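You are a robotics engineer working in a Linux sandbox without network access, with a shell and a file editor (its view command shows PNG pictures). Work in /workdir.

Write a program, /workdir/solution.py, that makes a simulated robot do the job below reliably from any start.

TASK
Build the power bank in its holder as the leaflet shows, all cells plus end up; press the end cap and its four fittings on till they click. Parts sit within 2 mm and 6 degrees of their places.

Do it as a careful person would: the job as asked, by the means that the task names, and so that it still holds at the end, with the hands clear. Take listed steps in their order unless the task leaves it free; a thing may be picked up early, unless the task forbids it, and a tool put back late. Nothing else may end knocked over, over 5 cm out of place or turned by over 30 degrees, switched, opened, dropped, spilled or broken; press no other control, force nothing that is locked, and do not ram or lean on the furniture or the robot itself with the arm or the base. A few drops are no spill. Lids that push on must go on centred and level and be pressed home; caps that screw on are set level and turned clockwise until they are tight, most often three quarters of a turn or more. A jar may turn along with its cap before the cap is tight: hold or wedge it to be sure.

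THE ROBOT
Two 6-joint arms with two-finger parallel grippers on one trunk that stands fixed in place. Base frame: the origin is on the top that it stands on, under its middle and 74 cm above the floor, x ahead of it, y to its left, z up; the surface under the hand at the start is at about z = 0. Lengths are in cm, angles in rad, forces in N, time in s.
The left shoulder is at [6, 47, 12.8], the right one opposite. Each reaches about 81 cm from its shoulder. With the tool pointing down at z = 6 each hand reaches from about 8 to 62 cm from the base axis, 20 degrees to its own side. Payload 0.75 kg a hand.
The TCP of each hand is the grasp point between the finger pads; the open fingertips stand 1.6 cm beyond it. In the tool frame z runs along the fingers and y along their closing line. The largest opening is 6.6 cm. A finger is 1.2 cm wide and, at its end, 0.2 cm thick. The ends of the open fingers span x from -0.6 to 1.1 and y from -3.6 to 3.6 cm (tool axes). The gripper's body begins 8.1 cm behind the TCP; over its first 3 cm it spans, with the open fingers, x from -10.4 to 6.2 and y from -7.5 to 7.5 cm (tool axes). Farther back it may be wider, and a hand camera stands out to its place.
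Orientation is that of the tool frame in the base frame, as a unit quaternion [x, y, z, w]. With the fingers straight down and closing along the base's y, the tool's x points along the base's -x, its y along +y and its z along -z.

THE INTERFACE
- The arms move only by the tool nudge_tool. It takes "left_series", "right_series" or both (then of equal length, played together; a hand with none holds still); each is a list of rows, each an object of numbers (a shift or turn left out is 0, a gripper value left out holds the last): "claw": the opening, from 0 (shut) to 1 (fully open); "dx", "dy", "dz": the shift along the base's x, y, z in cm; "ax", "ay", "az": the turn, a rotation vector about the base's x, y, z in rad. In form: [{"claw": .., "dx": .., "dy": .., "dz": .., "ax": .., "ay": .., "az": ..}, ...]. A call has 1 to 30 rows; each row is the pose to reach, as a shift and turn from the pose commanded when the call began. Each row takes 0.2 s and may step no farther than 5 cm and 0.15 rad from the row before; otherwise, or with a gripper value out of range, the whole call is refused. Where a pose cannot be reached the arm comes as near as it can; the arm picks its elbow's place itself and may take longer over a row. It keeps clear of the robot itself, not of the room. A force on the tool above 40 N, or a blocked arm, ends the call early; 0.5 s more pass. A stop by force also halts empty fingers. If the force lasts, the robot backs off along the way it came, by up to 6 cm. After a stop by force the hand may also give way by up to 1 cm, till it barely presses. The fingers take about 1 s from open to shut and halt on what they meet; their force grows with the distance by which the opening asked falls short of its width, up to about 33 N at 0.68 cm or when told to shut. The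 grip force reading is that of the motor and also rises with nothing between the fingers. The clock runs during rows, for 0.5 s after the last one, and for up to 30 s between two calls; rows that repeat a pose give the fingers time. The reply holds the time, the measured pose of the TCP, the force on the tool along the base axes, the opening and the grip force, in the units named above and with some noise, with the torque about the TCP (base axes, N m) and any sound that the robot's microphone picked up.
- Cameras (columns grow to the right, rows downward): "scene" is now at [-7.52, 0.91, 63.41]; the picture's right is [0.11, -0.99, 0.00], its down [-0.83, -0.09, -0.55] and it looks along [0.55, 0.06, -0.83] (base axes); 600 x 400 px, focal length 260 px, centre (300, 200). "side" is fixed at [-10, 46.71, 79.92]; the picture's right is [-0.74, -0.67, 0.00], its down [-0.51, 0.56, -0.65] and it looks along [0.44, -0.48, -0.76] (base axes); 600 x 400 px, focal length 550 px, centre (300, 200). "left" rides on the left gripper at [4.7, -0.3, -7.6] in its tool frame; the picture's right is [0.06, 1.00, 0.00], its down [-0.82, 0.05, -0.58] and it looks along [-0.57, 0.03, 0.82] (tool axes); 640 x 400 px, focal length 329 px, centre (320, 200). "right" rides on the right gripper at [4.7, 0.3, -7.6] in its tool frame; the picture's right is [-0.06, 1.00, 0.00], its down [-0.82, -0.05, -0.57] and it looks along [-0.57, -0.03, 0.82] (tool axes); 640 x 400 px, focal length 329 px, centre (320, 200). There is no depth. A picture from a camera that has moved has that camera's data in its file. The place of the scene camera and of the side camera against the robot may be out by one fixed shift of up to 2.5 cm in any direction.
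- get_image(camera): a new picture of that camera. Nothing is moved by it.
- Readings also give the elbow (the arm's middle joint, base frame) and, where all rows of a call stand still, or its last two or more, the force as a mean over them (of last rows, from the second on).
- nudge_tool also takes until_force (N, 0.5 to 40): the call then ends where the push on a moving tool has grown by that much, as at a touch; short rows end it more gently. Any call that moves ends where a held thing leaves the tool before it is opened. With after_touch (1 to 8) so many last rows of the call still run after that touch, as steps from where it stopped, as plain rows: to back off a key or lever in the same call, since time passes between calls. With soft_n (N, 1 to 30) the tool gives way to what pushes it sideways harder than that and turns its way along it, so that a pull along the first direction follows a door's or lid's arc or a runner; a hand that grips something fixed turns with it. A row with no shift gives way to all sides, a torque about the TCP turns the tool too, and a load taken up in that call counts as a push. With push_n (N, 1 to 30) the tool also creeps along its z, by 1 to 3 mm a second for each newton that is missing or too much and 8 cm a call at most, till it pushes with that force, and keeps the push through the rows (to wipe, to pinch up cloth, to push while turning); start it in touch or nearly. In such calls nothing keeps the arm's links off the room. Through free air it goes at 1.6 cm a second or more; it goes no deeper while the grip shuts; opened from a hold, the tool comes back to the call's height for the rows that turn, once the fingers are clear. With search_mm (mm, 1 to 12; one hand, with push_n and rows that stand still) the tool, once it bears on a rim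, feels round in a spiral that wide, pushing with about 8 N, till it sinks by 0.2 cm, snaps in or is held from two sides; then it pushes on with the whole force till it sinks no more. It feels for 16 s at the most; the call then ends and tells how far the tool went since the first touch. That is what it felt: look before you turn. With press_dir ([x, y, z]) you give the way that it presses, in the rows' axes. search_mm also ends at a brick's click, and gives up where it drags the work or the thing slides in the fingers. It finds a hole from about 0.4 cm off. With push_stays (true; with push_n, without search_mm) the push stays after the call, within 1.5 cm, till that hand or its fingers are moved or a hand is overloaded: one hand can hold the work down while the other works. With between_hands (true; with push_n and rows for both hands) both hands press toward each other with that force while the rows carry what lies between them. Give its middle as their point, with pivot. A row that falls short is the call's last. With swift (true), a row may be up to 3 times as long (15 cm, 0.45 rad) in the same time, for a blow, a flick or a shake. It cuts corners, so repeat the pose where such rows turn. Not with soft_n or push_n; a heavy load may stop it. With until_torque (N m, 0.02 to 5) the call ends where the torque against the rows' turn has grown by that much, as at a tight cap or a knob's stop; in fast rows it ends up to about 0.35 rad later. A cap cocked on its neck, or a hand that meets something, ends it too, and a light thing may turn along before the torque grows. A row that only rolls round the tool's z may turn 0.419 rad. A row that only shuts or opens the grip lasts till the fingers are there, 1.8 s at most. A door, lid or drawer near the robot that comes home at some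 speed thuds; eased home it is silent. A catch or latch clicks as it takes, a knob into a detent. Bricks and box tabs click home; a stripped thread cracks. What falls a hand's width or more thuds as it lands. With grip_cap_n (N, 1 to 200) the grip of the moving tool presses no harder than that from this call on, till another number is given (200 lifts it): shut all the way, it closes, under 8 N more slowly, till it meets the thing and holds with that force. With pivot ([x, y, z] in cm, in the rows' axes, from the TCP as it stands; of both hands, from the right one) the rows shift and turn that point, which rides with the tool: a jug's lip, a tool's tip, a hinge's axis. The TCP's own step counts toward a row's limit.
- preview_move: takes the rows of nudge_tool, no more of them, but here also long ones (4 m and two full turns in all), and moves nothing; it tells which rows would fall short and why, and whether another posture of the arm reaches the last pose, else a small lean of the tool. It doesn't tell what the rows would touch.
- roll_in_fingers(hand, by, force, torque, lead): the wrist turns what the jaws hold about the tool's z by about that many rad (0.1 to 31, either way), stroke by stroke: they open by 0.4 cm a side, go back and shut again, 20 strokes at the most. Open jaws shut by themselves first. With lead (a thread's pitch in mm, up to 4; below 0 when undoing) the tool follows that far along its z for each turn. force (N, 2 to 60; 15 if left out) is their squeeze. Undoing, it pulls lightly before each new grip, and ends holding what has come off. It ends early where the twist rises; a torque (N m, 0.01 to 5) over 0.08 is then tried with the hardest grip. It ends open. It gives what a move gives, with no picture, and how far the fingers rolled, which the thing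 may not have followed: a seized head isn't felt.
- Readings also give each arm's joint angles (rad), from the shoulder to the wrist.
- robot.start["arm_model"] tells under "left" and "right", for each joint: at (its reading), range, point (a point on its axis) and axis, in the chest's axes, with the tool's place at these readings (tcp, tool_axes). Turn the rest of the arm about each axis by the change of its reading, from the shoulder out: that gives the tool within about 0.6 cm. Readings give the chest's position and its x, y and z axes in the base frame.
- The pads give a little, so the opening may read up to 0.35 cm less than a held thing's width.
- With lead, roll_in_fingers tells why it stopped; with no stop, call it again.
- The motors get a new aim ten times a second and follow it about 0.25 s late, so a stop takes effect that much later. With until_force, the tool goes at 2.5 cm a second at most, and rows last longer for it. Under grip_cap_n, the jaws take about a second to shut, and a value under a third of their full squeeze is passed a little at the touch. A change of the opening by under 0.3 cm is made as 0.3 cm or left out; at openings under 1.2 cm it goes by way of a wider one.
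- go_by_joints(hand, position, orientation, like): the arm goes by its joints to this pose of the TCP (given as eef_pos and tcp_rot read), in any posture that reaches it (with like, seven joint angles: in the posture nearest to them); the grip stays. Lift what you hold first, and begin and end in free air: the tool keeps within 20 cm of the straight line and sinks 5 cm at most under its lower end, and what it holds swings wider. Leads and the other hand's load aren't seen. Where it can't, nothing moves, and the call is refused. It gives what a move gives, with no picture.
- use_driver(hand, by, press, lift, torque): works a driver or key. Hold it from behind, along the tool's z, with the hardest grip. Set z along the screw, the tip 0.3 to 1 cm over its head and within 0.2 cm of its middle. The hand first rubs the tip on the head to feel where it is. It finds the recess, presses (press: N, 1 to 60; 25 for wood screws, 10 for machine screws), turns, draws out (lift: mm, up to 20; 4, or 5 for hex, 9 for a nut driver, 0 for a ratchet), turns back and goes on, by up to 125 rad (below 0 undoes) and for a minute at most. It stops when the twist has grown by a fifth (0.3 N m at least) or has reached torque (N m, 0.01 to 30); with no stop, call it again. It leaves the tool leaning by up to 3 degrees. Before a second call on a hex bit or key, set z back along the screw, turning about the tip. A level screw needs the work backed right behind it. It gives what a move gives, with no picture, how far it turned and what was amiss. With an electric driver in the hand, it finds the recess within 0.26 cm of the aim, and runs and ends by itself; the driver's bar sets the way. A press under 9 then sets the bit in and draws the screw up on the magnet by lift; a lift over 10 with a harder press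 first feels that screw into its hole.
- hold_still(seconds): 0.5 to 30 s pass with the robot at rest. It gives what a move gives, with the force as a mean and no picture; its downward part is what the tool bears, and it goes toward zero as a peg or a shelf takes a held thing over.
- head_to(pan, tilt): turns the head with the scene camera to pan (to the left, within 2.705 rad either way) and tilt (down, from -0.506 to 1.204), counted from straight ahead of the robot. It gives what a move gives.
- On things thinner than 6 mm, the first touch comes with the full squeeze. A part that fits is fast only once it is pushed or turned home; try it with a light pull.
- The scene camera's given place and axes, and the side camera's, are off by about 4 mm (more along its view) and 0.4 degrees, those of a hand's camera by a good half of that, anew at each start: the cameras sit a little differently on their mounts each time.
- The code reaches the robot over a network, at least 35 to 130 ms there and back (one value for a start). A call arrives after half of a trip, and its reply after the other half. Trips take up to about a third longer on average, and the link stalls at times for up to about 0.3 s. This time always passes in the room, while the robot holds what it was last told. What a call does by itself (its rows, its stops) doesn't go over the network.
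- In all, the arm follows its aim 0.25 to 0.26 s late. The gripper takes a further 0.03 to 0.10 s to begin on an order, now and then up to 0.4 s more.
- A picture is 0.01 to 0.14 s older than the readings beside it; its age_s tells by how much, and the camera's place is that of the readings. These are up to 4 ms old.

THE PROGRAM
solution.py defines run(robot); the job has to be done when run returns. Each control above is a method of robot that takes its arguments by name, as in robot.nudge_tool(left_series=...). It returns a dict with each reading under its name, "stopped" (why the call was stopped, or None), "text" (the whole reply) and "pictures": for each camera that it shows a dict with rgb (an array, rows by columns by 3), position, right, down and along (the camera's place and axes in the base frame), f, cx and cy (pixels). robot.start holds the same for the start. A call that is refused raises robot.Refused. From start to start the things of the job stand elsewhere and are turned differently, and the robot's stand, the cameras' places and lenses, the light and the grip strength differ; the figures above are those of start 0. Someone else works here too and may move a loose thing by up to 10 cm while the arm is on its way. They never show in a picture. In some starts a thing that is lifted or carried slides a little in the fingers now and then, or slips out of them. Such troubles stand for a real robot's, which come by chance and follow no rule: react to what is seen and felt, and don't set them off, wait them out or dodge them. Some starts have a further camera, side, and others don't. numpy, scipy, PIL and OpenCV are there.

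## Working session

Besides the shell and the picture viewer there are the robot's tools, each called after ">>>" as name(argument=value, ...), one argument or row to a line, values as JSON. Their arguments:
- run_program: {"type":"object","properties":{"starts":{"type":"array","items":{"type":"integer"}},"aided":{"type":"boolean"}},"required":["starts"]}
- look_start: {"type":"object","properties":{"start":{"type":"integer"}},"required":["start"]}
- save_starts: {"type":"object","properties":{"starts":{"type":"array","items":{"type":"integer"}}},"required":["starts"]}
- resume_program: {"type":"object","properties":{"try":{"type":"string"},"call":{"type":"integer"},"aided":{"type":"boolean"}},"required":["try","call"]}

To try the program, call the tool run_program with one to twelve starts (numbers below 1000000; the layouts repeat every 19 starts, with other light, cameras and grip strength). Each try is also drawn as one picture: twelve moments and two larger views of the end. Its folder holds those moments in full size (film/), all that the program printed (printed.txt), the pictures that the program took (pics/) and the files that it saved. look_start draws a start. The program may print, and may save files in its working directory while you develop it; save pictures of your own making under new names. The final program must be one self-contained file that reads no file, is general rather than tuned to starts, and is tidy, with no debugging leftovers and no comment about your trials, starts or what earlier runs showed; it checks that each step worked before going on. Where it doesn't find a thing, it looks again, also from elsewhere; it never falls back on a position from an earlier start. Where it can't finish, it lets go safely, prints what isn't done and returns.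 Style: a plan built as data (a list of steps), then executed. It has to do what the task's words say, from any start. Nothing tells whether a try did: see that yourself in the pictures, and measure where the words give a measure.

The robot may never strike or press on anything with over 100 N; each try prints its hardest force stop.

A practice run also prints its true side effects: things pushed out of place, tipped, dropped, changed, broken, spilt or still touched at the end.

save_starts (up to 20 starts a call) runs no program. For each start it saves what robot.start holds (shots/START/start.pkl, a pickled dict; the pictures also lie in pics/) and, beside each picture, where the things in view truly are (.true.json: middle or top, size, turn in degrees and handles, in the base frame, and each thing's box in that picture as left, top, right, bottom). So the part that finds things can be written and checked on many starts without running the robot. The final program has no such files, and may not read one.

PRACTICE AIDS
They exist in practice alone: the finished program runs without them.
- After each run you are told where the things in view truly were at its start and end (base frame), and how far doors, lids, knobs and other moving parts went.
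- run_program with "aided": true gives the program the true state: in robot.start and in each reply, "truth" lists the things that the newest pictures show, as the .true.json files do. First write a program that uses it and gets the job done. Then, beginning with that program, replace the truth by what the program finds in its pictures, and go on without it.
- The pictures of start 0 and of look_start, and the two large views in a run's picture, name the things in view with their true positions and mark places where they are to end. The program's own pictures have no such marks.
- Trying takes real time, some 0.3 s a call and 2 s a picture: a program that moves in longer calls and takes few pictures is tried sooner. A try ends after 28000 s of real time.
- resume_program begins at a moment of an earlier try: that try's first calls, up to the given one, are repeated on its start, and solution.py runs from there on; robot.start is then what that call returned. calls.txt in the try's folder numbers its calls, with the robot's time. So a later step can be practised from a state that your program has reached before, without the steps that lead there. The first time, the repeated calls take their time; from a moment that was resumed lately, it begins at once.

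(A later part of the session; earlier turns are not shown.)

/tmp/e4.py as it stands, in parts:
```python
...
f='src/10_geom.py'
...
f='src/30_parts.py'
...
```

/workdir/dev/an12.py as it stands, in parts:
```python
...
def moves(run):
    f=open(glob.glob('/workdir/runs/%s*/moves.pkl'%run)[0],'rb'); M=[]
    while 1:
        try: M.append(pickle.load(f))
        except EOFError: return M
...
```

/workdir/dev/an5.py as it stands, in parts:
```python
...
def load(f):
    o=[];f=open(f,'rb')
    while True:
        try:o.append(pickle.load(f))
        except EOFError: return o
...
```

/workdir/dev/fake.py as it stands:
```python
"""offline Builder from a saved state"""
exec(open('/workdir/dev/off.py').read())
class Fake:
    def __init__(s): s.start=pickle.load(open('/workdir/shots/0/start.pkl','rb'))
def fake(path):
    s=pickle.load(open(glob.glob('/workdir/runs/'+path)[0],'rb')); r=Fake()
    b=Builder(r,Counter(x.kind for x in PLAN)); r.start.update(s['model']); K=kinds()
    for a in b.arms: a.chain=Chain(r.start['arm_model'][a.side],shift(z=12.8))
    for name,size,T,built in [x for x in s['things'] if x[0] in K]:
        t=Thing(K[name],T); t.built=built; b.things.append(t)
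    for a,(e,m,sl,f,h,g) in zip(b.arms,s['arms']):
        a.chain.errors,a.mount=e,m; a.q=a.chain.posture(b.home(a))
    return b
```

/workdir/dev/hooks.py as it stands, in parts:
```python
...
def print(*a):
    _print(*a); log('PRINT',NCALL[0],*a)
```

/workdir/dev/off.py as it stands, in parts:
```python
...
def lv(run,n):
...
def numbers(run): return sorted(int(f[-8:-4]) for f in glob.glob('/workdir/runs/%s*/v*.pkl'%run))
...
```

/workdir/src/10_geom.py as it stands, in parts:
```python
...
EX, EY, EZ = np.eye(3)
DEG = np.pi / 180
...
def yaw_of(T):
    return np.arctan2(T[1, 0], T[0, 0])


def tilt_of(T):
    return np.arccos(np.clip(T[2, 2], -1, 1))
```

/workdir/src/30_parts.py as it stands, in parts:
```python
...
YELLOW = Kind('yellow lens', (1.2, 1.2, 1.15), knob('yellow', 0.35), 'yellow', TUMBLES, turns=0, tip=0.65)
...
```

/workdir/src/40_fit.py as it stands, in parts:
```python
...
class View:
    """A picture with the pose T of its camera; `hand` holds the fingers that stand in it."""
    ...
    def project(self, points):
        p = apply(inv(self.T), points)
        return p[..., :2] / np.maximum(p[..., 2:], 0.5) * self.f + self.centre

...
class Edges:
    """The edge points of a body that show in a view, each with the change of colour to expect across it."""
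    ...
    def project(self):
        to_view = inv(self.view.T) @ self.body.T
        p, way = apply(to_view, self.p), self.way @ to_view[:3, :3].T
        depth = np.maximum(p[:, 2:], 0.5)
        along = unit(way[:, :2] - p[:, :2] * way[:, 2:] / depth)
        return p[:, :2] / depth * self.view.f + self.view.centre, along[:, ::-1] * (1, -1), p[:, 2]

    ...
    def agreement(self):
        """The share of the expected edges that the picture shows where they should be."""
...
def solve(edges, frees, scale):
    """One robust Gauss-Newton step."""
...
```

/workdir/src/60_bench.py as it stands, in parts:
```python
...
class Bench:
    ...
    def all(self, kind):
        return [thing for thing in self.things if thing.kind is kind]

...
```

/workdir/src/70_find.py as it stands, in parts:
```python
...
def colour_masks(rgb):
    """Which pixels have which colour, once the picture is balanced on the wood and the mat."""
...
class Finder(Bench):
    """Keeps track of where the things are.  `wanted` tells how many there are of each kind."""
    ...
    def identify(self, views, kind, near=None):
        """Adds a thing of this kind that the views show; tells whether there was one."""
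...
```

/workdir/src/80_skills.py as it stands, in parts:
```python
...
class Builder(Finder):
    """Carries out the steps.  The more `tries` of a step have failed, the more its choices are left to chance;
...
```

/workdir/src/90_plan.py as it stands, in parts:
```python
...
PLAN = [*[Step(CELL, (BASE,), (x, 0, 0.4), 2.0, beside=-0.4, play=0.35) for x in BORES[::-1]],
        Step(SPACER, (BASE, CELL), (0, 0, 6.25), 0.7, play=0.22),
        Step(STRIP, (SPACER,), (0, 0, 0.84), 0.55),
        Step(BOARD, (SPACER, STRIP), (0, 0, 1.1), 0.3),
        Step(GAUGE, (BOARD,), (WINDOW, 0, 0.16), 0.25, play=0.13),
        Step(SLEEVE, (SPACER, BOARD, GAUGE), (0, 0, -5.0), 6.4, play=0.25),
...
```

View /workdir/v/a.png

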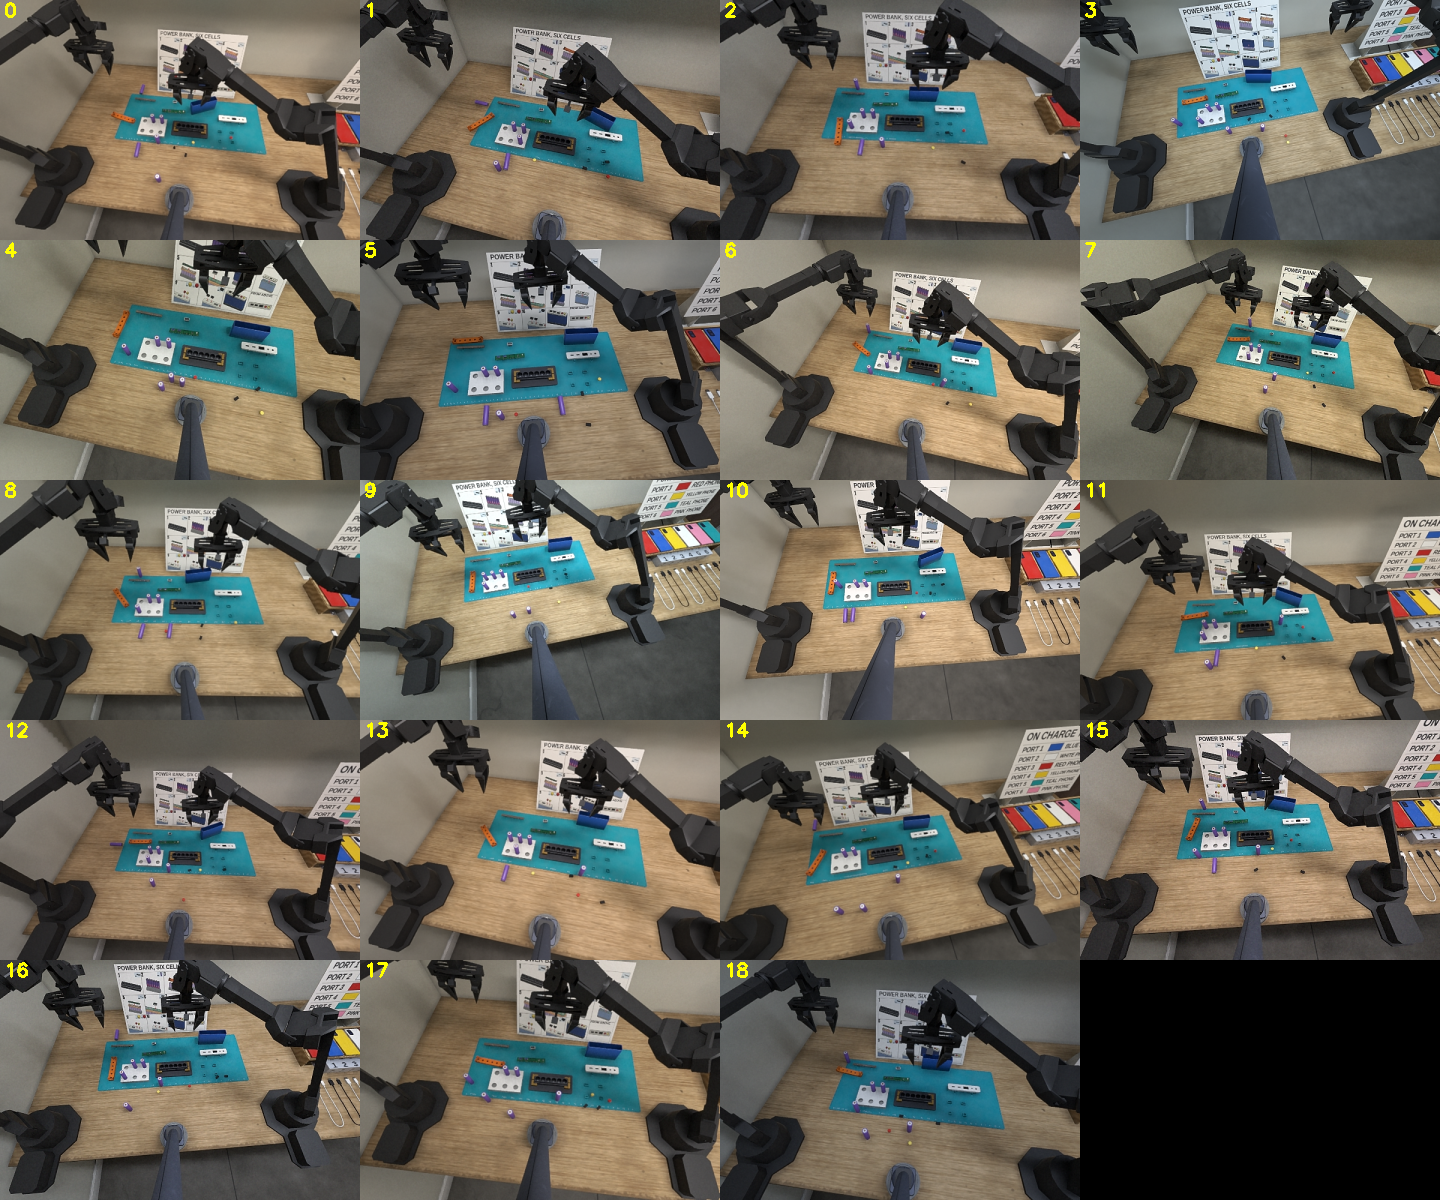

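```bash
cd /workdir && cat > dev/an37.py <<'E'
exec(open('/workdir/dev/fake.py').read())
import json
seen=set()
for run in sorted(glob.glob('/workdir/runs/02[6-9]_start*')):
    s=int(run.split('start')[1]); name=run.split('/')[-1]
    if s%19 in seen: continue
    ns=[n for n in numbers(name+'/../'+name) if n<60] if 0 else sorted(int(f[-8:-4]) for f in glob.glob(run+'/v00[4-5]*.pkl'))
    v=None
    for n in ns:
        d=pickle.load(open(run+'/v%04d.pkl'%n,'rb'))
        if d['side']=='scene':
            rgb=cv2.imdecode(d['png'],1); v=View(dict(rgb=rgb,f=d['f'],cx=rgb.shape[1]/2,cy=rgb.shape[0]/2,right=EX,down=EY,along=EZ,position=(0,0,0)),d['T']); break
    if v is None: continue
    seen.add(s%19)
    T={t[0]:t[2] for t in d['things']}; m=colour_masks(v.rgb)['wood']
    out=[]
    for y in (-36,-30,26,32,38):
        xs=np.arange(40,90,.25); uv=np.round(v.project(np.c_[xs,xs*0+y,xs*0])).astype(int); ok=(uv>=0).all(1)&(uv<v.size).all(1)
        w=m[uv[ok,1],uv[ok,0]]; out.append(xs[ok][w].max() if w.any() else 0)
    o2=[]
    for x in (25,35,45):
        ys=np.arange(40,100,.25); uv=np.round(v.project(np.c_[ys*0+x,ys,ys*0])).astype(int); ok=(uv>=0).all(1)&(uv<v.size).all(1)
        w=m[uv[ok,1],uv[ok,0]]; o2.append(ys[ok][w].max() if w.any() else 0)
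    print(s%19,'mat',T['mat'][:2,3],'%.0f'%(yaw_of(T['mat'])/DEG),'leaf',T['leaflet'][:2,3],'%.0f'%(yaw_of(T['leaflet'])/DEG),'wall',out,'left',o2)
E
python3 dev/an37.py
```

```text
7 mat [36.99 -0.49] -90 leaf [ 54.91 -12.1 ] -91 wall [np.float64(61.75), 0, np.float64(76.25), np.float64(76.25), np.float64(76.75)] left [np.float64(61.0), np.float64(60.75), np.float64(67.75)]
18 mat [34.79 -2.18] -91 leaf [51.58 -2.5 ] -91 wall [np.float64(73.25), np.float64(73.5), np.float64(75.0), np.float64(75.0), np.float64(75.25)] left [np.float64(59.5), np.float64(59.25), np.float64(59.0)]
0 mat [34.86 -1.73] -91 leaf [52.47 -3.07] -92 wall [np.float64(73.75), np.float64(70.25), np.float64(75.0), np.float64(75.0), np.float64(75.0)] left [np.float64(59.75), np.float64(59.75), np.float64(59.5)]
1 mat [35.55  3.61] -90 leaf [53.78  9.41] -91 wall [np.float64(74.5), np.float64(74.75), np.float64(54.25), np.float64(76.75), np.float64(75.5)] left [np.float64(64.75), np.float64(64.75), np.float64(64.0)]
10 mat [24.75 -2.12] -91 leaf [41.78 -8.11] -92 wall [np.float64(80.25), 0, np.float64(64.75), np.float64(64.75), np.float64(65.0)] left [np.float64(59.25), np.float64(59.25), np.float64(58.5)]
2 mat [35.46 -1.09] -90 leaf [54.   -2.34] -90 wall [np.float64(75.25), np.float64(75.25), np.float64(76.0), np.float64(75.5), np.float64(75.5)] left [np.float64(60.5), np.float64(60.25), np.float64(86.25)]
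4 mat [25.63 -1.63] -90 leaf [43.9  -5.29] -90 wall [np.float64(65.5), np.float64(86.25), np.float64(65.5), np.float64(65.5), np.float64(65.5)] left [np.float64(59.5), np.float64(59.75), np.float64(81.75)]
5 mat [25.79 -1.1 ] -90 leaf [43.41 -7.89] -91 wall [np.float64(82.0), np.float64(84.0), np.float64(64.75), np.float64(65.0), np.float64(65.25)] left [np.float64(60.25), np.float64(60.0), np.float64(83.25)]
6 mat [36.34 -1.45] -90 leaf [52.92  0.26] -91 wall [np.float64(75.5), np.float64(75.5), np.float64(74.25), np.float64(76.0), np.float64(76.0)] left [np.float64(59.75), np.float64(60.0), np.float64(60.0)]
8 mat [34.73 -1.78] -91 leaf [ 52.22 -11.51] -92 wall [np.float64(59.0), np.float64(51.5), np.float64(74.5), np.float64(74.5), np.float64(74.75)] left [np.float64(59.75), np.float64(59.25), np.float64(59.25)]
3 mat [25.47 -1.38] -90 leaf [42.44 -2.99] -89 wall [np.float64(64.5), np.float64(81.25), np.float64(65.25), np.float64(65.25), np.float64(65.25)] left [np.float64(60.0), np.float64(59.75), np.float64(59.75)]
9 mat [36.24 -1.44] -90 leaf [53.5   4.55] -90 wall [np.float64(75.75), np.float64(75.75), np.float64(76.75), np.float64(74.75), np.float64(75.25)] left [np.float64(60.0), np.float64(59.75), np.float64(84.5)]
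11 mat [34.76 -1.67] -90 leaf [52.24 -1.21] -91 wall [np.float64(74.25), np.float64(74.25), np.float64(74.5), np.float64(74.5), np.float64(74.5)] left [np.float64(59.75), np.float64(59.5), np.float64(59.75)]
12 mat [35.41 -1.3 ] -90 leaf [52.95 -3.69] -92 wall [np.float64(74.75), np.float64(71.5), np.float64(75.0), np.float64(75.5), np.float64(75.0)] left [np.float64(60.0), np.float64(60.0), np.float64(60.25)]
13 mat [35.21 -2.2 ] -90 leaf [53.48 -8.28] -89 wall [np.float64(74.5), np.float64(54.75), np.float64(74.75), np.float64(75.0), np.float64(74.25)] left [np.float64(59.25), np.float64(59.0), np.float64(59.0)]
14 mat [36.36 -0.76] -89 leaf [53.67  2.48] -87 wall [np.float64(76.0), np.float64(76.0), np.float64(60.25), np.float64(75.25), np.float64(75.0)] left [np.float64(60.5), np.float64(60.75), np.float64(60.75)]
15 mat [35.17 -1.42] -90 leaf [53.1   1.73] -91 wall [np.float64(89.75), np.float64(89.75), np.float64(68.0), np.float64(89.75), np.float64(89.75)] left [np.float64(87.25), np.float64(93.75), np.float64(99.75)]
16 mat [35.21 -1.84] -91 leaf [53.4  -0.27] -92 wall [np.float64(74.25), np.float64(74.25), np.float64(74.75), np.float64(75.25), np.float64(75.25)] left [np.float64(60.0), np.float64(59.75), np.float64(59.5)]
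17 mat [24.83 -1.39] -90 leaf [42.06 -5.23] -92 wall [np.float64(63.75), np.float64(82.0), np.float64(63.75), np.float64(63.75), np.float64(63.75)] left [np.float64(59.75), np.float64(59.5), np.float64(59.5)]
```

```bash
cd /workdir && cat > dev/an38.py <<'E'
exec(open('/workdir/dev/fake.py').read())
_s=Finder.settle
def settle(self,views,thing,cm):
    r=_s(self,views,thing,cm); print('   ','%.2f'%r,thing.middle,'tilt %.0f'%(tilt_of(thing.T)/DEG),['%.2f'%Edges(v,thing,self.things).agreement() for v in views]); return r
Finder.settle=settle
for ns in ((119,121),(121,),(119,)):
    views=[lv('029_start99',n) for n in ns]; b=Builder(Fake(),Counter(x.kind for x in PLAN))
    b.things=[t for t in views[-1].things if t.kind.name!='what may stand there']
    print(ns,b.identify(views,YELLOW,np.array([2.81,-23.29,1])),b.things[-1].middle)
E
python3 dev/an38.py; cat src/40_fit.py
```

```text
    0.49 [  3.14 -23.15   0.46] tilt 180 ['0.08', '0.71']
    0.33 [  3.07 -23.29   0.6 ] tilt 90 ['0.04', '0.44']
    0.30 [  3.14 -23.18   0.56] tilt 66 ['0.06', '0.46']
    0.30 [  3.14 -23.18   0.56] tilt 66 ['0.06', '0.46']
    0.30 [  3.08 -23.38   0.59] tilt 90 ['0.03', '0.37']
    0.33 [  3.09 -23.32   0.59] tilt 90 ['0.04', '0.44']
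    0.35 [  3.18 -23.21   0.6 ] tilt 90 ['0.08', '0.38']
    0.48 [  3.23 -23.22   0.57] tilt 0 ['0.00', '0.76']
    0.29 [  3.18 -23.17   0.59] tilt 90 ['0.05', '0.30']
    0.32 [  3.18 -23.17   0.59] tilt 90 ['0.00', '0.41']
    0.36 [  3.08 -23.32   0.56] tilt 63 ['0.00', '0.56']
    0.23 [  2.57 -22.07   0.59] tilt 90 ['0.62', '0.00']
    0.22 [  2.72 -22.05   0.59] tilt 90 ['0.67', '0.00']
    0.42 [  3.13 -23.07   0.61] tilt 63 ['0.00', '0.71']
    0.41 [  3.05 -23.23   0.61] tilt 64 ['0.08', '0.68']
    0.43 [  3.26 -23.07   0.57] tilt 62 ['0.00', '0.70']
    0.18 [  2.62 -22.15   0.56] tilt 66 ['0.69', '0.00']
    0.16 [  2.63 -22.12   0.58] tilt 67 ['0.62', '0.00']
    0.16 [  2.63 -22.12   0.58] tilt 67 ['0.62', '0.00']
    0.14 [  2.65 -22.14   0.56] tilt 66 ['0.55', '0.00']
    0.17 [  2.64 -22.07   0.59] tilt 65 ['0.78', '0.00']
    0.27 [  2.51 -22.12   0.59] tilt 90 ['0.75', '0.00']
    0.29 [  2.59 -22.26   0.59] tilt 90 ['0.54', '0.00']
    0.28 [  2.71 -22.36   0.59] tilt 90 ['0.58', '0.06']
    0.34 [  2.68 -22.31   0.6 ] tilt 90 ['0.71', '0.13']
    0.24 [  2.68 -22.13   0.54] tilt 65 ['0.91', '0.00']
    0.36 [  2.61 -21.81   0.46] tilt 180 ['0.83', '0.00']
    0.46 [  2.67 -22.46   0.57] tilt 0 ['0.85', '0.08']
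(119, 121) False [ 11.06 -21.88   0.83]
    0.74 [  3.14 -23.15   0.47] tilt 180 ['0.71']
    0.47 [  3.07 -23.29   0.6 ] tilt 90 ['0.44']
    0.43 [  3.14 -23.18   0.54] tilt 66 ['0.46']
    0.43 [  3.14 -23.18   0.54] tilt 66 ['0.46']
    0.47 [  3.08 -23.39   0.59] tilt 90 ['0.44']
    0.47 [  3.09 -23.32   0.59] tilt 90 ['0.44']
    0.49 [  3.18 -23.21   0.59] tilt 90 ['0.46']
    0.79 [  3.23 -23.22   0.58] tilt 0 ['0.76']
    0.47 [  3.09 -23.26   0.63] tilt 90 ['0.48']
    0.48 [  3.18 -23.17   0.59] tilt 90 ['0.41']
    0.51 [  3.08 -23.32   0.55] tilt 63 ['0.56']
    0.66 [  3.13 -23.07   0.59] tilt 63 ['0.71']
    0.62 [  3.04 -23.24   0.59] tilt 63 ['0.66']
    0.65 [  3.26 -23.07   0.57] tilt 62 ['0.70']
(121,) True [  3.23 -23.22   0.58]
    0.65 [  2.57 -22.06   0.59] tilt 90 ['0.62']
    0.70 [  2.7  -22.03   0.59] tilt 90 ['0.67']
    0.64 [  2.61 -22.15   0.56] tilt 66 ['0.69']
    0.49 [  2.62 -22.11   0.58] tilt 67 ['0.62']
    0.49 [  2.62 -22.11   0.58] tilt 67 ['0.62']
    0.57 [  2.64 -22.14   0.56] tilt 66 ['0.55']
    -0.05 [  2.63 -22.04   0.6 ] tilt 65 ['0.80']
    0.86 [  2.5  -22.13   0.59] tilt 90 ['0.83']
    0.65 [  2.6  -22.29   0.59] tilt 90 ['0.62']
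    0.78 [  2.77 -22.43   0.59] tilt 90 ['0.75']
    0.60 [  2.71 -22.22   0.59] tilt 90 ['0.57']
    0.86 [  2.68 -22.13   0.53] tilt 65 ['0.91']
    0.86 [  2.61 -21.82   0.46] tilt 180 ['0.83']
    0.95 [  2.65 -22.46   0.57] tilt 0 ['0.92']
(119,) True [  2.65 -22.46   0.57]

# ---------------------------------------------------------------- fitting shapes to pictures

class View:
    """A picture with the pose T of its camera; `hand` holds the fingers that stand in it."""

    def __init__(self, picture, T=None, hand=None):
        self.rgb = np.asarray(picture['rgb'], np.float32) / 255
        self.f = picture['f']
        self.centre = np.array([picture['cx'], picture['cy']]) - 0.5
        self.size = np.array(self.rgb.shape[1::-1])
        axes = np.array([picture[k] for k in ('right', 'down', 'along')], float).T
        self.read = pose(picture['position'], Rotation.from_matrix(axes).as_matrix())
        self.T = self.read.copy() if T is None else T
        self.hand, self.masks = hand, None

    @property
    def pos(self):
        return self.T[:3, 3]

    def project(self, points):
        p = apply(inv(self.T), points)
        return p[..., :2] / np.maximum(p[..., 2:], 0.5) * self.f + self.centre

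    def rays(self, uv):
        uv = np.asarray(uv, float)
        return np.concatenate([(uv - self.centre) / self.f, np.ones(uv.shape[:-1] + (1,))], -1) @ self.T[:3, :3].T

    def on_level(self, uv, z):
        d = self.rays(uv)
        return self.pos + d * ((z - self.pos[2]) / np.minimum(d[..., 2:], -1e-3))

    def inside(self, uv, margin=0):
        return ((uv >= margin) & (uv <= self.size - 1 - margin)).all(-1)

    def sample(self, uv, image=None):
        uv = np.asarray(uv, np.float32)
        return cv2.remap(self.rgb if image is None else image, uv[..., 0], uv[..., 1], cv2.INTER_LINEAR,
                         borderMode=cv2.BORDER_REPLICATE)

    def look(self, uv, scene):
        """Depth and colour that the scene should show at these pixels."""
        d = self.rays(uv)
        reach = -self.pos[2] / np.minimum(d[:, 2], -1e-3)
        colour = np.tile(paint('wood'), (len(d), 1))
        for body in scene:
            body.cast(self.pos, d, reach, colour)
        if self.hand is not None:
            self.hand.cast(uv, reach, colour)
        return reach, colour


class Edges:
    """The edge points of a body that show in a view, each with the change of colour to expect across it."""

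    def __init__(self, view, body, scene, spacing=4.0):
        self.view, self.body = view, body
        eye = apply(inv(body.T), view.pos)
        found = []
        for slab in body.slabs:
            near = np.linalg.norm(np.clip(eye, slab.lo, slab.hi) - eye)
            found.append(slab.samples(eye, spacing * max(near, 6) / view.f))
        self.p, self.way = (np.vstack(part) for part in zip(*found))
        uv, normal, depth = self.project()
        self.keep(view.inside(uv, 4) & (depth > 2))
        uv, normal, depth = self.project()
        n = len(uv)
        probes = np.vstack([uv + normal * s for s in (-0.4, 0.4, -2.0, 2.0)])
        reach, colour = view.look(probes, scene if body in scene else [body, *scene])
        reach, colour = reach.reshape(4, n), colour.reshape(4, n, 4)
        shading, colour = colour[0, :, 3] == colour[1, :, 3], colour[..., :3]
        slack = 0.04 + 2.5 * depth / view.f + 0.25 * np.abs(self.way[:, 2])
        beyond = reach - depth
        shows = (beyond[:2].min(0) > -slack) & (np.abs(beyond[:2]).min(0) < slack) & (beyond.min(0) > -1.5)
        change, wide = colour[1] - colour[0], colour[3] - colour[2]
        alone = np.linalg.norm(change - wide, axis=1) < 0.4 * np.linalg.norm(change, axis=1)
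        grey = change.mean(1, keepdims=True)
        hue = [c / (c.mean(1, keepdims=True) + 0.08) for c in colour[:2]]
        tinted = np.linalg.norm(np.diff(hue[1] - hue[0], axis=1), axis=1)[:, None] > 0.3
        self.tint = unit(np.where(tinted, change - 0.7 * grey, change))
        self.contrast = np.abs((change * self.tint).sum(1))
        self.trust = np.where(alone, 1.0, 0.25) * np.where(tinted[:, 0] | (np.abs(grey[:, 0]) > 0.3), 1.0, 0.6)
        self.trust[shading] *= 0.25
        free = ~view.hand.at(view.hand.near, uv) if view.hand is not None else True
        self.keep(shows & free & (self.contrast > 0.05))

    def __len__(self):
        return len(self.p)

    def keep(self, which):
        for key in ('p', 'way', 'tint', 'contrast', 'trust'):
            if hasattr(self, key):
                setattr(self, key, getattr(self, key)[which])

    def project(self):
        to_view = inv(self.view.T) @ self.body.T
        p, way = apply(to_view, self.p), self.way @ to_view[:3, :3].T
        depth = np.maximum(p[:, 2:], 0.5)
        along = unit(way[:, :2] - p[:, :2] * way[:, 2:] / depth)
        return p[:, :2] / depth * self.view.f + self.view.centre, along[:, ::-1] * (1, -1), p[:, 2]

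    def slopes(self, span):
        """Offsets across each edge point, and how strongly the picture changes there as expected."""
        uv, normal, _ = self.project()
        s = np.arange(-span - 2, span + 2.1, 0.5)
        line = uv[:, None] + normal[:, None] * s[:, None]
        aside = normal[:, None, ::-1] * (1, -1)
        profile = sum(self.view.sample(line + aside * k) for k in (-1.2, 0, 1.2)) / 3
        slope = gaussian_filter1d(np.einsum('nsc,nc->ns', profile, self.tint), 1.2, axis=1, order=1) * 2
        level = gaussian_filter1d(profile.mean(2), 3.0, axis=1)
        return s, slope, slope / (0.012 + 0.05 * level + 0.06 * self.contrast[:, None])

    def measure(self, span):
        """Finds each point's edge in the picture: where it lies, and how sure that is."""
        uv, normal, _ = self.project()
        s, slope, strength = self.slopes(span)
        mid, left, right = slope[:, 1:-1], slope[:, :-2], slope[:, 2:]
        strength, s = strength[:, 1:-1], s[1:-1]
        score = np.where((mid > left) & (mid >= right) & (strength > 0.12),
                         np.minimum(np.abs(strength), 2.0) ** 0.7 * np.exp(-(s / span) ** 2), 0)
        row, best = np.arange(len(uv)), score.argmax(1)
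        l, m, r = left[row, best], mid[row, best], right[row, best]
        offset = s[best] + np.clip(0.25 * (r - l) / np.maximum(2 * m - l - r, 1e-9), -0.25, 0.25)
        self.seen, self.normal = uv + normal * offset[:, None], normal
        self.sure = np.where(score[row, best] > 0, np.minimum(strength[row, best], 1.0), 0)

    def misfit(self):
        """The pixel errors, and their derivatives by a motion of the body in the camera's frame."""
        p = apply(inv(self.view.T) @ self.body.T, self.p)
        xy = p[:, :2] / p[:, 2:]
        error = ((xy * self.view.f + self.view.centre - self.seen) * self.normal).sum(1)
        by_shift = np.c_[self.normal, -(xy * self.normal).sum(1)] * self.view.f / p[:, 2:]
        return error, np.c_[by_shift, np.cross(p, by_shift)]

    def agreement(self):
        """The share of the expected edges that the picture shows where they should be."""
        if not len(self):
            return 0.0
        self.measure(2.0)
        good = (np.abs(self.misfit()[0]) < 1.0) * np.minimum(self.sure * 3, 1)
        return float((good * self.trust).sum() / self.trust.sum())


def pooled(edges):
    """The agreement of all these edges together; none if they are too few to tell."""
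    count = sum(map(len, edges))
    return sum(e.agreement() * len(e) for e in edges) / count if count > 10 else 0.0


def adjoint(T):
    """Carries a small motion (shift, turn) from the frame T into the frame that T is given in."""
    R, t = T[:3, :3], T[:3, 3]
    return np.block([[R, np.cross(t, R, axisb=0, axisc=0)], [np.zeros((3, 3)), R]])


def spread(cm, deg):
    """The covariance of a pose that is unsure by these shifts and turns."""
    return np.diag(np.maximum(np.r_[np.broadcast_to(cm, 3), np.broadcast_to(deg, 3) * DEG], 1e-4) ** 2)


class Free:
    """An unknown motion of some views and bodies together, about the frame `about`, with its covariance."""

    def __init__(self, members, about, cov):
        self.members, self.about, self.cov = members, about.copy(), cov
        self.weight, self.x = np.linalg.inv(cov), np.zeros(6)

    def advance(self, dx):
        motion = self.about @ step6(dx) @ inv(self.about)
        self.about = self.about @ step6(dx)
        self.x = self.x + dx
        for member in self.members:
            member.T = tidy(motion @ member.T)


def solve(edges, frees, scale):
    """One robust Gauss-Newton step."""
    H = block_diag(*[f.weight for f in frees])
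    g = H @ np.concatenate([f.x for f in frees])
    for e in edges:
        error, by_motion = e.misfit()
        J = np.hstack([by_motion @ adjoint(inv(e.view.T) @ f.about) * ((e.body in f.members) - (e.view in f.members))
                       for f in frees])
        w = e.sure * e.trust / (1 + (error / scale) ** 2) ** 2 / max(scale, 1.0) ** 2
        H += J.T @ (J * w[:, None])
        g += J.T @ (w * error)
    covariance = np.linalg.inv(H)
    dx = -covariance @ g
    for k, f in enumerate(frees):
        own = slice(6 * k, 6 * k + 6)
        f.advance(dx[own])
        f.cov = covariance[own, own]


def refine(pairs, frees, scene, spans=(6, 4, 2.5, 2)):
    """Moves the unknowns until each (view, body) pair lines up.  Returns the pairs' edges."""
    edges = []
    for k, span in enumerate(spans):
        if k % 2 == 0:
            edges = [Edges(view, body, scene) for view, body in pairs]
        used = [e for e in edges if len(e)]
        for _ in range(2):
            for e in used:
                e.measure(span)
            for _ in range(2):
                solve(used, frees, span * 0.45)
    return edges


def best_slide(edges, reach):
    """The shift in the picture, up to `reach` pixels, at which these edges of one view match best."""
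    view = edges[0].view
    uv, normal, _ = (np.concatenate(part) for part in zip(*[e.project() for e in edges]))
    tint, contrast, trust = (np.concatenate([getattr(e, key) for e in edges]) for key in ('tint', 'contrast', 'trust'))
    some = np.arange(len(uv))[::len(uv) // 400 + 1]
    soft = cv2.GaussianBlur(view.rgb, (0, 0), 1.2)
    steps = np.arange(-reach, reach + 0.1, 1.5)
    slides = np.stack(np.meshgrid(steps, steps), -1).reshape(-1, 2)
    at = uv[some, None] + slides
    across = normal[some, None] * 1.5
    change = np.einsum('nsc,nc->ns', view.sample(at + across, soft) - view.sample(at - across, soft), tint[some])
    score = trust[some] @ np.clip(change / (0.03 + 0.35 * contrast[some, None]), -0.3, 1) / trust[some].sum()
    best = (score * (1 - 0.12 * (slides ** 2).sum(1) / reach ** 2)).argmax()
    return slides[best]


def rate_poses(edges, poses, blur):
    """How well the picture matches these edges with their body at each of many poses."""
    view, some = edges.view, slice(None, None, len(edges) // 120 + 1)
    to_view = (inv(view.T) @ poses).astype(np.float32)
    p, way = (np.asarray(v[some], np.float32) @ to_view[:, :3, :3].transpose(0, 2, 1) for v in (edges.p, edges.way))
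    p += to_view[:, None, :3, 3]
    xy = p[..., :2] / np.maximum(p[..., 2:], 0.5)
    across = unit(way[..., :2] - xy * way[..., 2:])[..., ::-1] * (1, -1) * blur * 1.25
    uv, soft = xy * view.f + view.centre, cv2.GaussianBlur(view.rgb, (0, 0), blur)
    change = np.einsum('snc,nc->sn', view.sample(uv + across, soft) - view.sample(uv - across, soft), edges.tint[some])
    score = np.clip(change / (0.03 + 0.35 * edges.contrast[some]), -0.3, 1) * view.inside(uv)
    return score @ edges.trust[some] / edges.trust[some].sum()


def motions(about, *ranges):
    """All motions about a frame that combine the given shifts along, and turns about, its axes."""
    grid = np.stack(np.meshgrid(*ranges, indexing='ij'), -1).reshape(-1, 6)
    steps = np.tile(np.eye(4), (len(grid), 1, 1))
    steps[:, :3, :3], steps[:, :3, 3] = Rotation.from_rotvec(grid[:, 3:]).as_matrix(), grid[:, :3]
    return about @ steps @ inv(about)


def best_few(edges, poses, blur, count):
    """The best of the poses that clearly differ from each other."""
    score, found = rate_poses(edges, poses, blur), []
    marks = np.c_[edges.p[::len(edges) // 8 + 1], np.ones(len(edges))[::len(edges) // 8 + 1]]
    places = (poses @ marks.T)[:, :3]
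    pixel = np.linalg.norm(places[0].mean(1) - edges.view.pos) / edges.view.f
    while len(found) < count and score.max() > 0:
        best = score.argmax()
        found.append(poses[best])
        score[np.abs(places - places[best]).max((1, 2)) < 4 * blur * pixel] = 0
    return found
```

```bash
cd /workdir && sed -n '/^STEP 14/,/PRINT 930/p' runs/029_start103/log.txt | cut -c1-190 | tail -48; python3 - <<'E'
import pickle,numpy as np
np.set_printoptions(precision=2,suppress=True,linewidth=200)
f=open('/workdir/runs/029_start103/moves.pkl','rb')
while True:
    try: m=pickle.load(f)
    except EOFError: break
    if 914<=m[0]<=925:
        J=m[6]; F=np.linalg.solve(J.T,m[5]); print(m[0],m[2][-1],'dq',(m[4]-m[3])*1000,'F',F[:3]*100,m[8])
E
grep -h "tips in part\|STEP\|PRESS\|PUSHHOME" runs/02[89]_start*/log.txt | awk '/STEP/{s=$2} /tips in part/{if(s>=12){t=$4 $5; gsub(/[\[\]]/,"",t); printf "%s:%s ", s, substr(t,1,4)}} /PRESS/{if(s>=12) printf "P%s%s ", $2, substr($5,1,1)} /PUSHHOME/{if(s>=12) printf "HOME "}'
```

```text
STEP 14 port cover 875 time 1172 cpu 104
 PICK 875 port cover left [15.19 -6.49  0.52] tilt 0 gap 1.4 tool z [ 0.  0. -1.]
  locate 879 port cover agree 1.00 moved [ 0.4 -1.9  0.1] mm [-0.  -0.   0.1] deg at [15.23 -6.68  0.  ] tilt 0.1
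  locate 881 port cover agree 1.00 moved [ 0.5  0.  -0.4] mm [-0.  -0.1  0.6] deg at [15.28 -6.68 -0.03] tilt 0.1
  locate 881 port cover agree 1.00 moved [ 0.3 -0.1 -0.4] mm [-0.4 -0.9  0. ] deg at [15.31 -6.69 -0.07] tilt 1.1
  locate 881 port cover agree 1.00 moved [ 0.  -0.1 -0.2] mm [-0. -0.  0.] deg at [15.28 -6.67 -0.02] tilt 0.0
  locate 884 port cover agree 1.00 moved [-0.3  0.3  0.2] mm [-0.   0.  -0.1] deg at [15.25 -6.64  0.  ] tilt 0.0
   creep 885 T z 3.81 err [-0.8 -1.7 -1.3] mm [-0.3  0.2 -0.1] deg F [3.6, -21.1, -0.2]
   creep 886   z 3.11 err [-1.1  0.8 -1.2] mm [-0.2  0.2 -0.1] deg F [3.2, -22.3, -0.2]
   creep 887   z 2.56 err [-0.2  1.  -0.8] mm [-0.5  0.1 -0.1] deg F [1.7, -19.5, 0.4]
   creep 888   z 2.11 err [ 0.2  0.7 -0.8] mm [-0.9  0.1 -0.1] deg F [2.0, -15.0, 0.4]
  jaws [0.2 0.  0.2] mm [ 0.1 -0.1  0. ] deg w 0.84
  grip 892 True agree 1.00 moved [-0.2  0.  -0.2] mm [-0.  -0.4  0. ] deg w 0.84
  tips in part [0.5 0.5]
  grip 894 True agree 0.53 moved [-0. -0.  0.] mm [ 0.  0. -0.] deg w 0.84
  locate 894 end cap agree 0.97 moved [ 0.2  0.  -0.2] mm [ 0.   0.  -0.1] deg at [30.32 -1.06  9.48] tilt 0.1
  grip 896 True agree 1.00 moved [ 0.  0. -0.] mm [-0. -0.  0.] deg w 0.84
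  locate 896 end cap agree 0.96 moved [ 0.  -0.3 -0.1] mm [-0.   0.   0.1] deg at [30.33 -1.1   9.46] tilt 0.1
  grip 899 True agree 0.85 moved [-0. -0. -0.] mm [0. 0. 0.] deg w 0.84
  locate 899 end cap agree 0.97 moved [ 0.3  0.3 -0.4] mm [-0.  0.  0.] deg at [30.36 -1.07  9.43] tilt 0.1
   creep 900 T z 13.80 err [ 0.5 -3.1 -0.5] mm [-0.2 -0.2 -0.2] deg F [9.7, -16.8, 3.4]
   creep 901   z 13.40 err [-0.7 -0.1 -4. ] mm [-0.2 -0.2 -0.2] deg F [10.1, -20.1, 3.3]
   creep 902   z 13.10 err [-0.4 -0.1 -1.3] mm [-0.3 -0.4 -0.2] deg F [10.6, -20.5, 3.5]
   creep 903   z 12.85 err [-0.2 -0.4  1. ] mm [-0.5 -0.4 -0.2] deg F [8.6, -18.5, 3.5]
   creep 904   z 12.60 err [ 0.3  1.1 -1.5] mm [-0.3 -0.4 -0.1] deg F [9.8, -20.5, 2.7]
   creep 907 T z 13.80 err [-0.3  0.4 -0.4] mm [0.  0.1 0.1] deg F [2.6, -4.0, 4.9]
   creep 908   z 13.40 err [-0.2 -0.1 -0. ] mm [0.  0.1 0.1] deg F [2.2, -3.8, 5.3]
   creep 909   z 13.10 err [ 0.4 -0.5 -0.3] mm [0.  0.1 0.2] deg F [0.6, -5.1, 6.6]
   creep 910   z 12.85 err [ 0.3  0.2 -0.5] mm [0.2 0.1 0.2] deg F [4.3, -5.2, 4.8]
   creep 911   z 12.60 err [-0.   0.6  0.3] mm [0.2 0.1 0.2] deg F [2.9, -4.9, 5.4]
   creep 912   z 12.43 err [-0.1  0.3  0.1] mm [0.2 0.1 0.2] deg F [3.0, -4.5, 5.2]
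   creep 913   z 12.24 err [-0.2 -0.6  0.5] mm [0.  0.1 0.2] deg F [2.3, -4.4, 7.2]
   creep 914   z 12.09 err [ 0.1 -0.5  0.2] mm [0.  0.1 0.2] deg F [2.6, -4.7, 5.1]
   creep 915   z 11.91 err [ 0.5 -0.2  0.2] mm [0.  0.1 0.2] deg F [1.8, -5.8, 7.4]
   creep 916   z 11.73 err [ 0.8 -0.5  1.7] mm [-0.2 -0.   0.2] deg F [5.6, -10.5, 15.0]
   creep 917   z 11.70 err [ 0.8 -0.8  2. ] mm [-0.4 -0.1  0.2] deg F [7.8, -12.9, 16.6]
  SINK 917 from [-0.   0.6  7.8] mm [0.2 0.1 0.2] deg rests 0.04 owed 0.38 now [ 0.8 -0.8  0.4] mm [-0.4 -0.1  0.2] deg
   call 923 {} {'stopped': 'stopped in row 1 (left hand): the force on the tool passed its limit at 40 N (the readings are from after the stop); the commanded pose is now the measured one', 
  PRESS 5 steps, clicked False [-1.3  0.5  0.5] mm [-0.1 -0.5  0. ] deg
  jaws [-0.5  0.2  1.1] mm [ 0.2 -0.1 -0.2] deg w 1.8
  locate 928 port cover agree 0.96 moved [-0.8 -0.3  0.1] mm [ 0.  -0.   0.1] deg at [30.25  3.31  9.9 ] tilt 0.1
  locate 928 port cover agree 1.00 moved [-0.1 -0.5  0.3] mm [ 0.2 -0.1 -0.5] deg at [30.24  3.26  9.94] tilt 0.2
  locate 930 port cover agree 0.97 moved [-0.3  0.4 -0.2] mm [ 0.  -0.  -0.1] deg at [30.21  3.3   9.92] tilt 0.2
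  locate 930 port cover agree 1.00 moved [-0.2  0.8  1.6] mm [0.7 0.2 0.5] deg at [30.19  3.39 10.08] tilt 0.9
  locate 930 end cap agree 0.97 moved [ 0.  0. -0.] mm [-0. -0. -0.] deg at [30.25 -1.06  9.42] tilt 0.1
RESULT port cover False [-0.3 -0.4  2. ] mm [-0.2  0.9 -0. ] deg
PRINT 930 the port cover does not sit right; trying again
914 [ 0.21  0.14 -0.19  0.    0.    0.  ] dq [-0.71  0.6   5.01  0.01 -5.62 -0.67] F [ 2.67 -4.68  5.13] False
915 [-0.    0.02 -0.2   0.    0.    0.  ] dq [-0.98  0.47  5.23  0.02 -5.71 -0.94] F [ 1.87 -5.81  7.43] False
916 [-0.22 -0.1  -0.21  0.    0.    0.  ] dq [ 0.21 -1.31  3.29 -1.18 -5.81  0.39] F [  5.75 -10.47  15.02] False
917 [-0.04  0.02 -0.15  0.    0.    0.  ] dq [ 0.06 -3.01  5.18  0.75 -6.58  0.  ] F [  8.02 -12.88  16.63] False
918 [-0.06  0.11 -0.53  0.01  0.01  0.  ] dq [ 2.09 -3.48  6.31 -3.19 -6.06  2.56] F [  7.2  -10.49  16.62] False
919 [-0.06  0.11 -0.53  0.01  0.01  0.  ] dq [ 0.53 -0.37  1.97 -0.02 -1.59  0.55] F [ 0.83 -2.19 15.9 ] False
920 [-0.06  0.11 -0.53  0.01  0.01  0.  ] dq [-0.09 -0.26  1.11  0.   -0.85 -0.08] F [  8.38 -14.01  24.02] False
921 [-0.06  0.11 -0.53  0.01  0.01  0.  ] dq [ 0.31 -2.05  3.52 -0.61 -3.37  0.43] F [ 3.88 -3.48 24.6 ] False
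922 [-0.06  0.11 -0.53  0.01  0.01  0.  ] dq [ 1.14  0.93 -1.29 -1.38  2.87  1.31] F [ 0.07  1.43 24.  ] False
923 [-0.06  0.11 -0.53  0.01  0.01  0.  ] dq [ 0.28 -4.4   2.83 -1.2  -2.25  0.45] F [-1.52  2.99  0.71] True
924 [0.   0.   0.38 0.   0.   0.  ] dq [-0.79 -0.17 -0.16  3.11  3.56  1.59] F [-4.19  6.65 -3.6 ] False
925 [0. 0. 0. 0. 0. 0.] dq [ 1.96  0.29 -4.22 -3.28  7.03 -0.5 ] F [-5.7   9.7  -3.47] False
12:0.65 P-1T 13:0.70 P4T 14:0.68 P5T 12:0.65 P-1T 13:0.66 P1T 14:0.69 P5T 15:0.61 15:0.57 P2T 12:0.58 P6F HOME P-1T 13:0.60 P1T 14:0.56 P11F 14:0.60 P6T 15:0.59 P2T 12:0.69 P-1T 13:0.59 P1T 14:0.73 P3T 15:0.61 P2T 12:0.60 P-1T 13:0.76 P2T 14:0.59 P2T 15:0.58 P4T 12:0.73 P-1T 13:0.63 P1T 14:0.74 P5T 15:0.45 15:0.61 P5T 12:0.69 P-1T 13:0.70 P1T 14:0.55 P4T 15:0.13 15:0.57 P4T 12:0.71 P-1T 13:0.67 P2T 14:0.73 P5T 15:0.62 15:0.65 P5T 12:0.58 P-1T 13:0.65 P1T 14:0.61 P1T 15:0.64 P6T 12:0.60 P-1T 13:0.58 P2T 14:0.57 P4T 15:0.71 P4T 12:0.61 P-1T 13:0.61 P1T 14:0.64 P6T 15:0.60 P3T 12:0.58 P-1T 13:0.59 P4T 14:0.54 P2T 15:0.45 15:0.61 P2T 12:0.81 P-1T 13:0.60 P2T 14:0.62 P6T 15:0.63 P4T 12:0.64 P-1T 13:0.72 P1T 14:1.02 14:0.68 P2T 15:0.16 15:0.20 15:0.52 P5T 12:0.57 P-1T 13:0.68 P2T 14:0.58 P4T 15:0.67 P2T 12:0.74 P-1T 13:0.69 P3T 14:0.50 P5F 14:0.78 14:0.60 12:0.64 P-1T 13:0.73 P-1T 14:0.64 P3T 15:0.67 P5T 12:0.68 P-1T 13:0.75 P1T 14:0.58 P2T 15:0.39 15:0.61 P5T 12:0.60 P-1T 13:0.62 P2T 14:0.62 P6T 15:0.43 15:0.10 15:0.54 P5T 12:0.61 P-1T 13:0.71 P4T 14:0.26 P7F HOME P2T 15:0.17 15:1.30 15:1.14 15:0.63 P5T 12:0.63 P-1T 13:0.74 P1T 14:0.67 P3T 15:0.28 15:0.31 15:0.61 P4T 12:0.56 P1T 13:0.64 P2T 14:0.67 P1T 15:0.47 15:0.67 P3T 12:0.53 P-1T 13:0.65 P2T 14:0.57 P2T 15:0.61 P2T 12:0.50 P-1T 13:0.63 P2T 14:0.65 P5T 15:0.60 P1T 
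```

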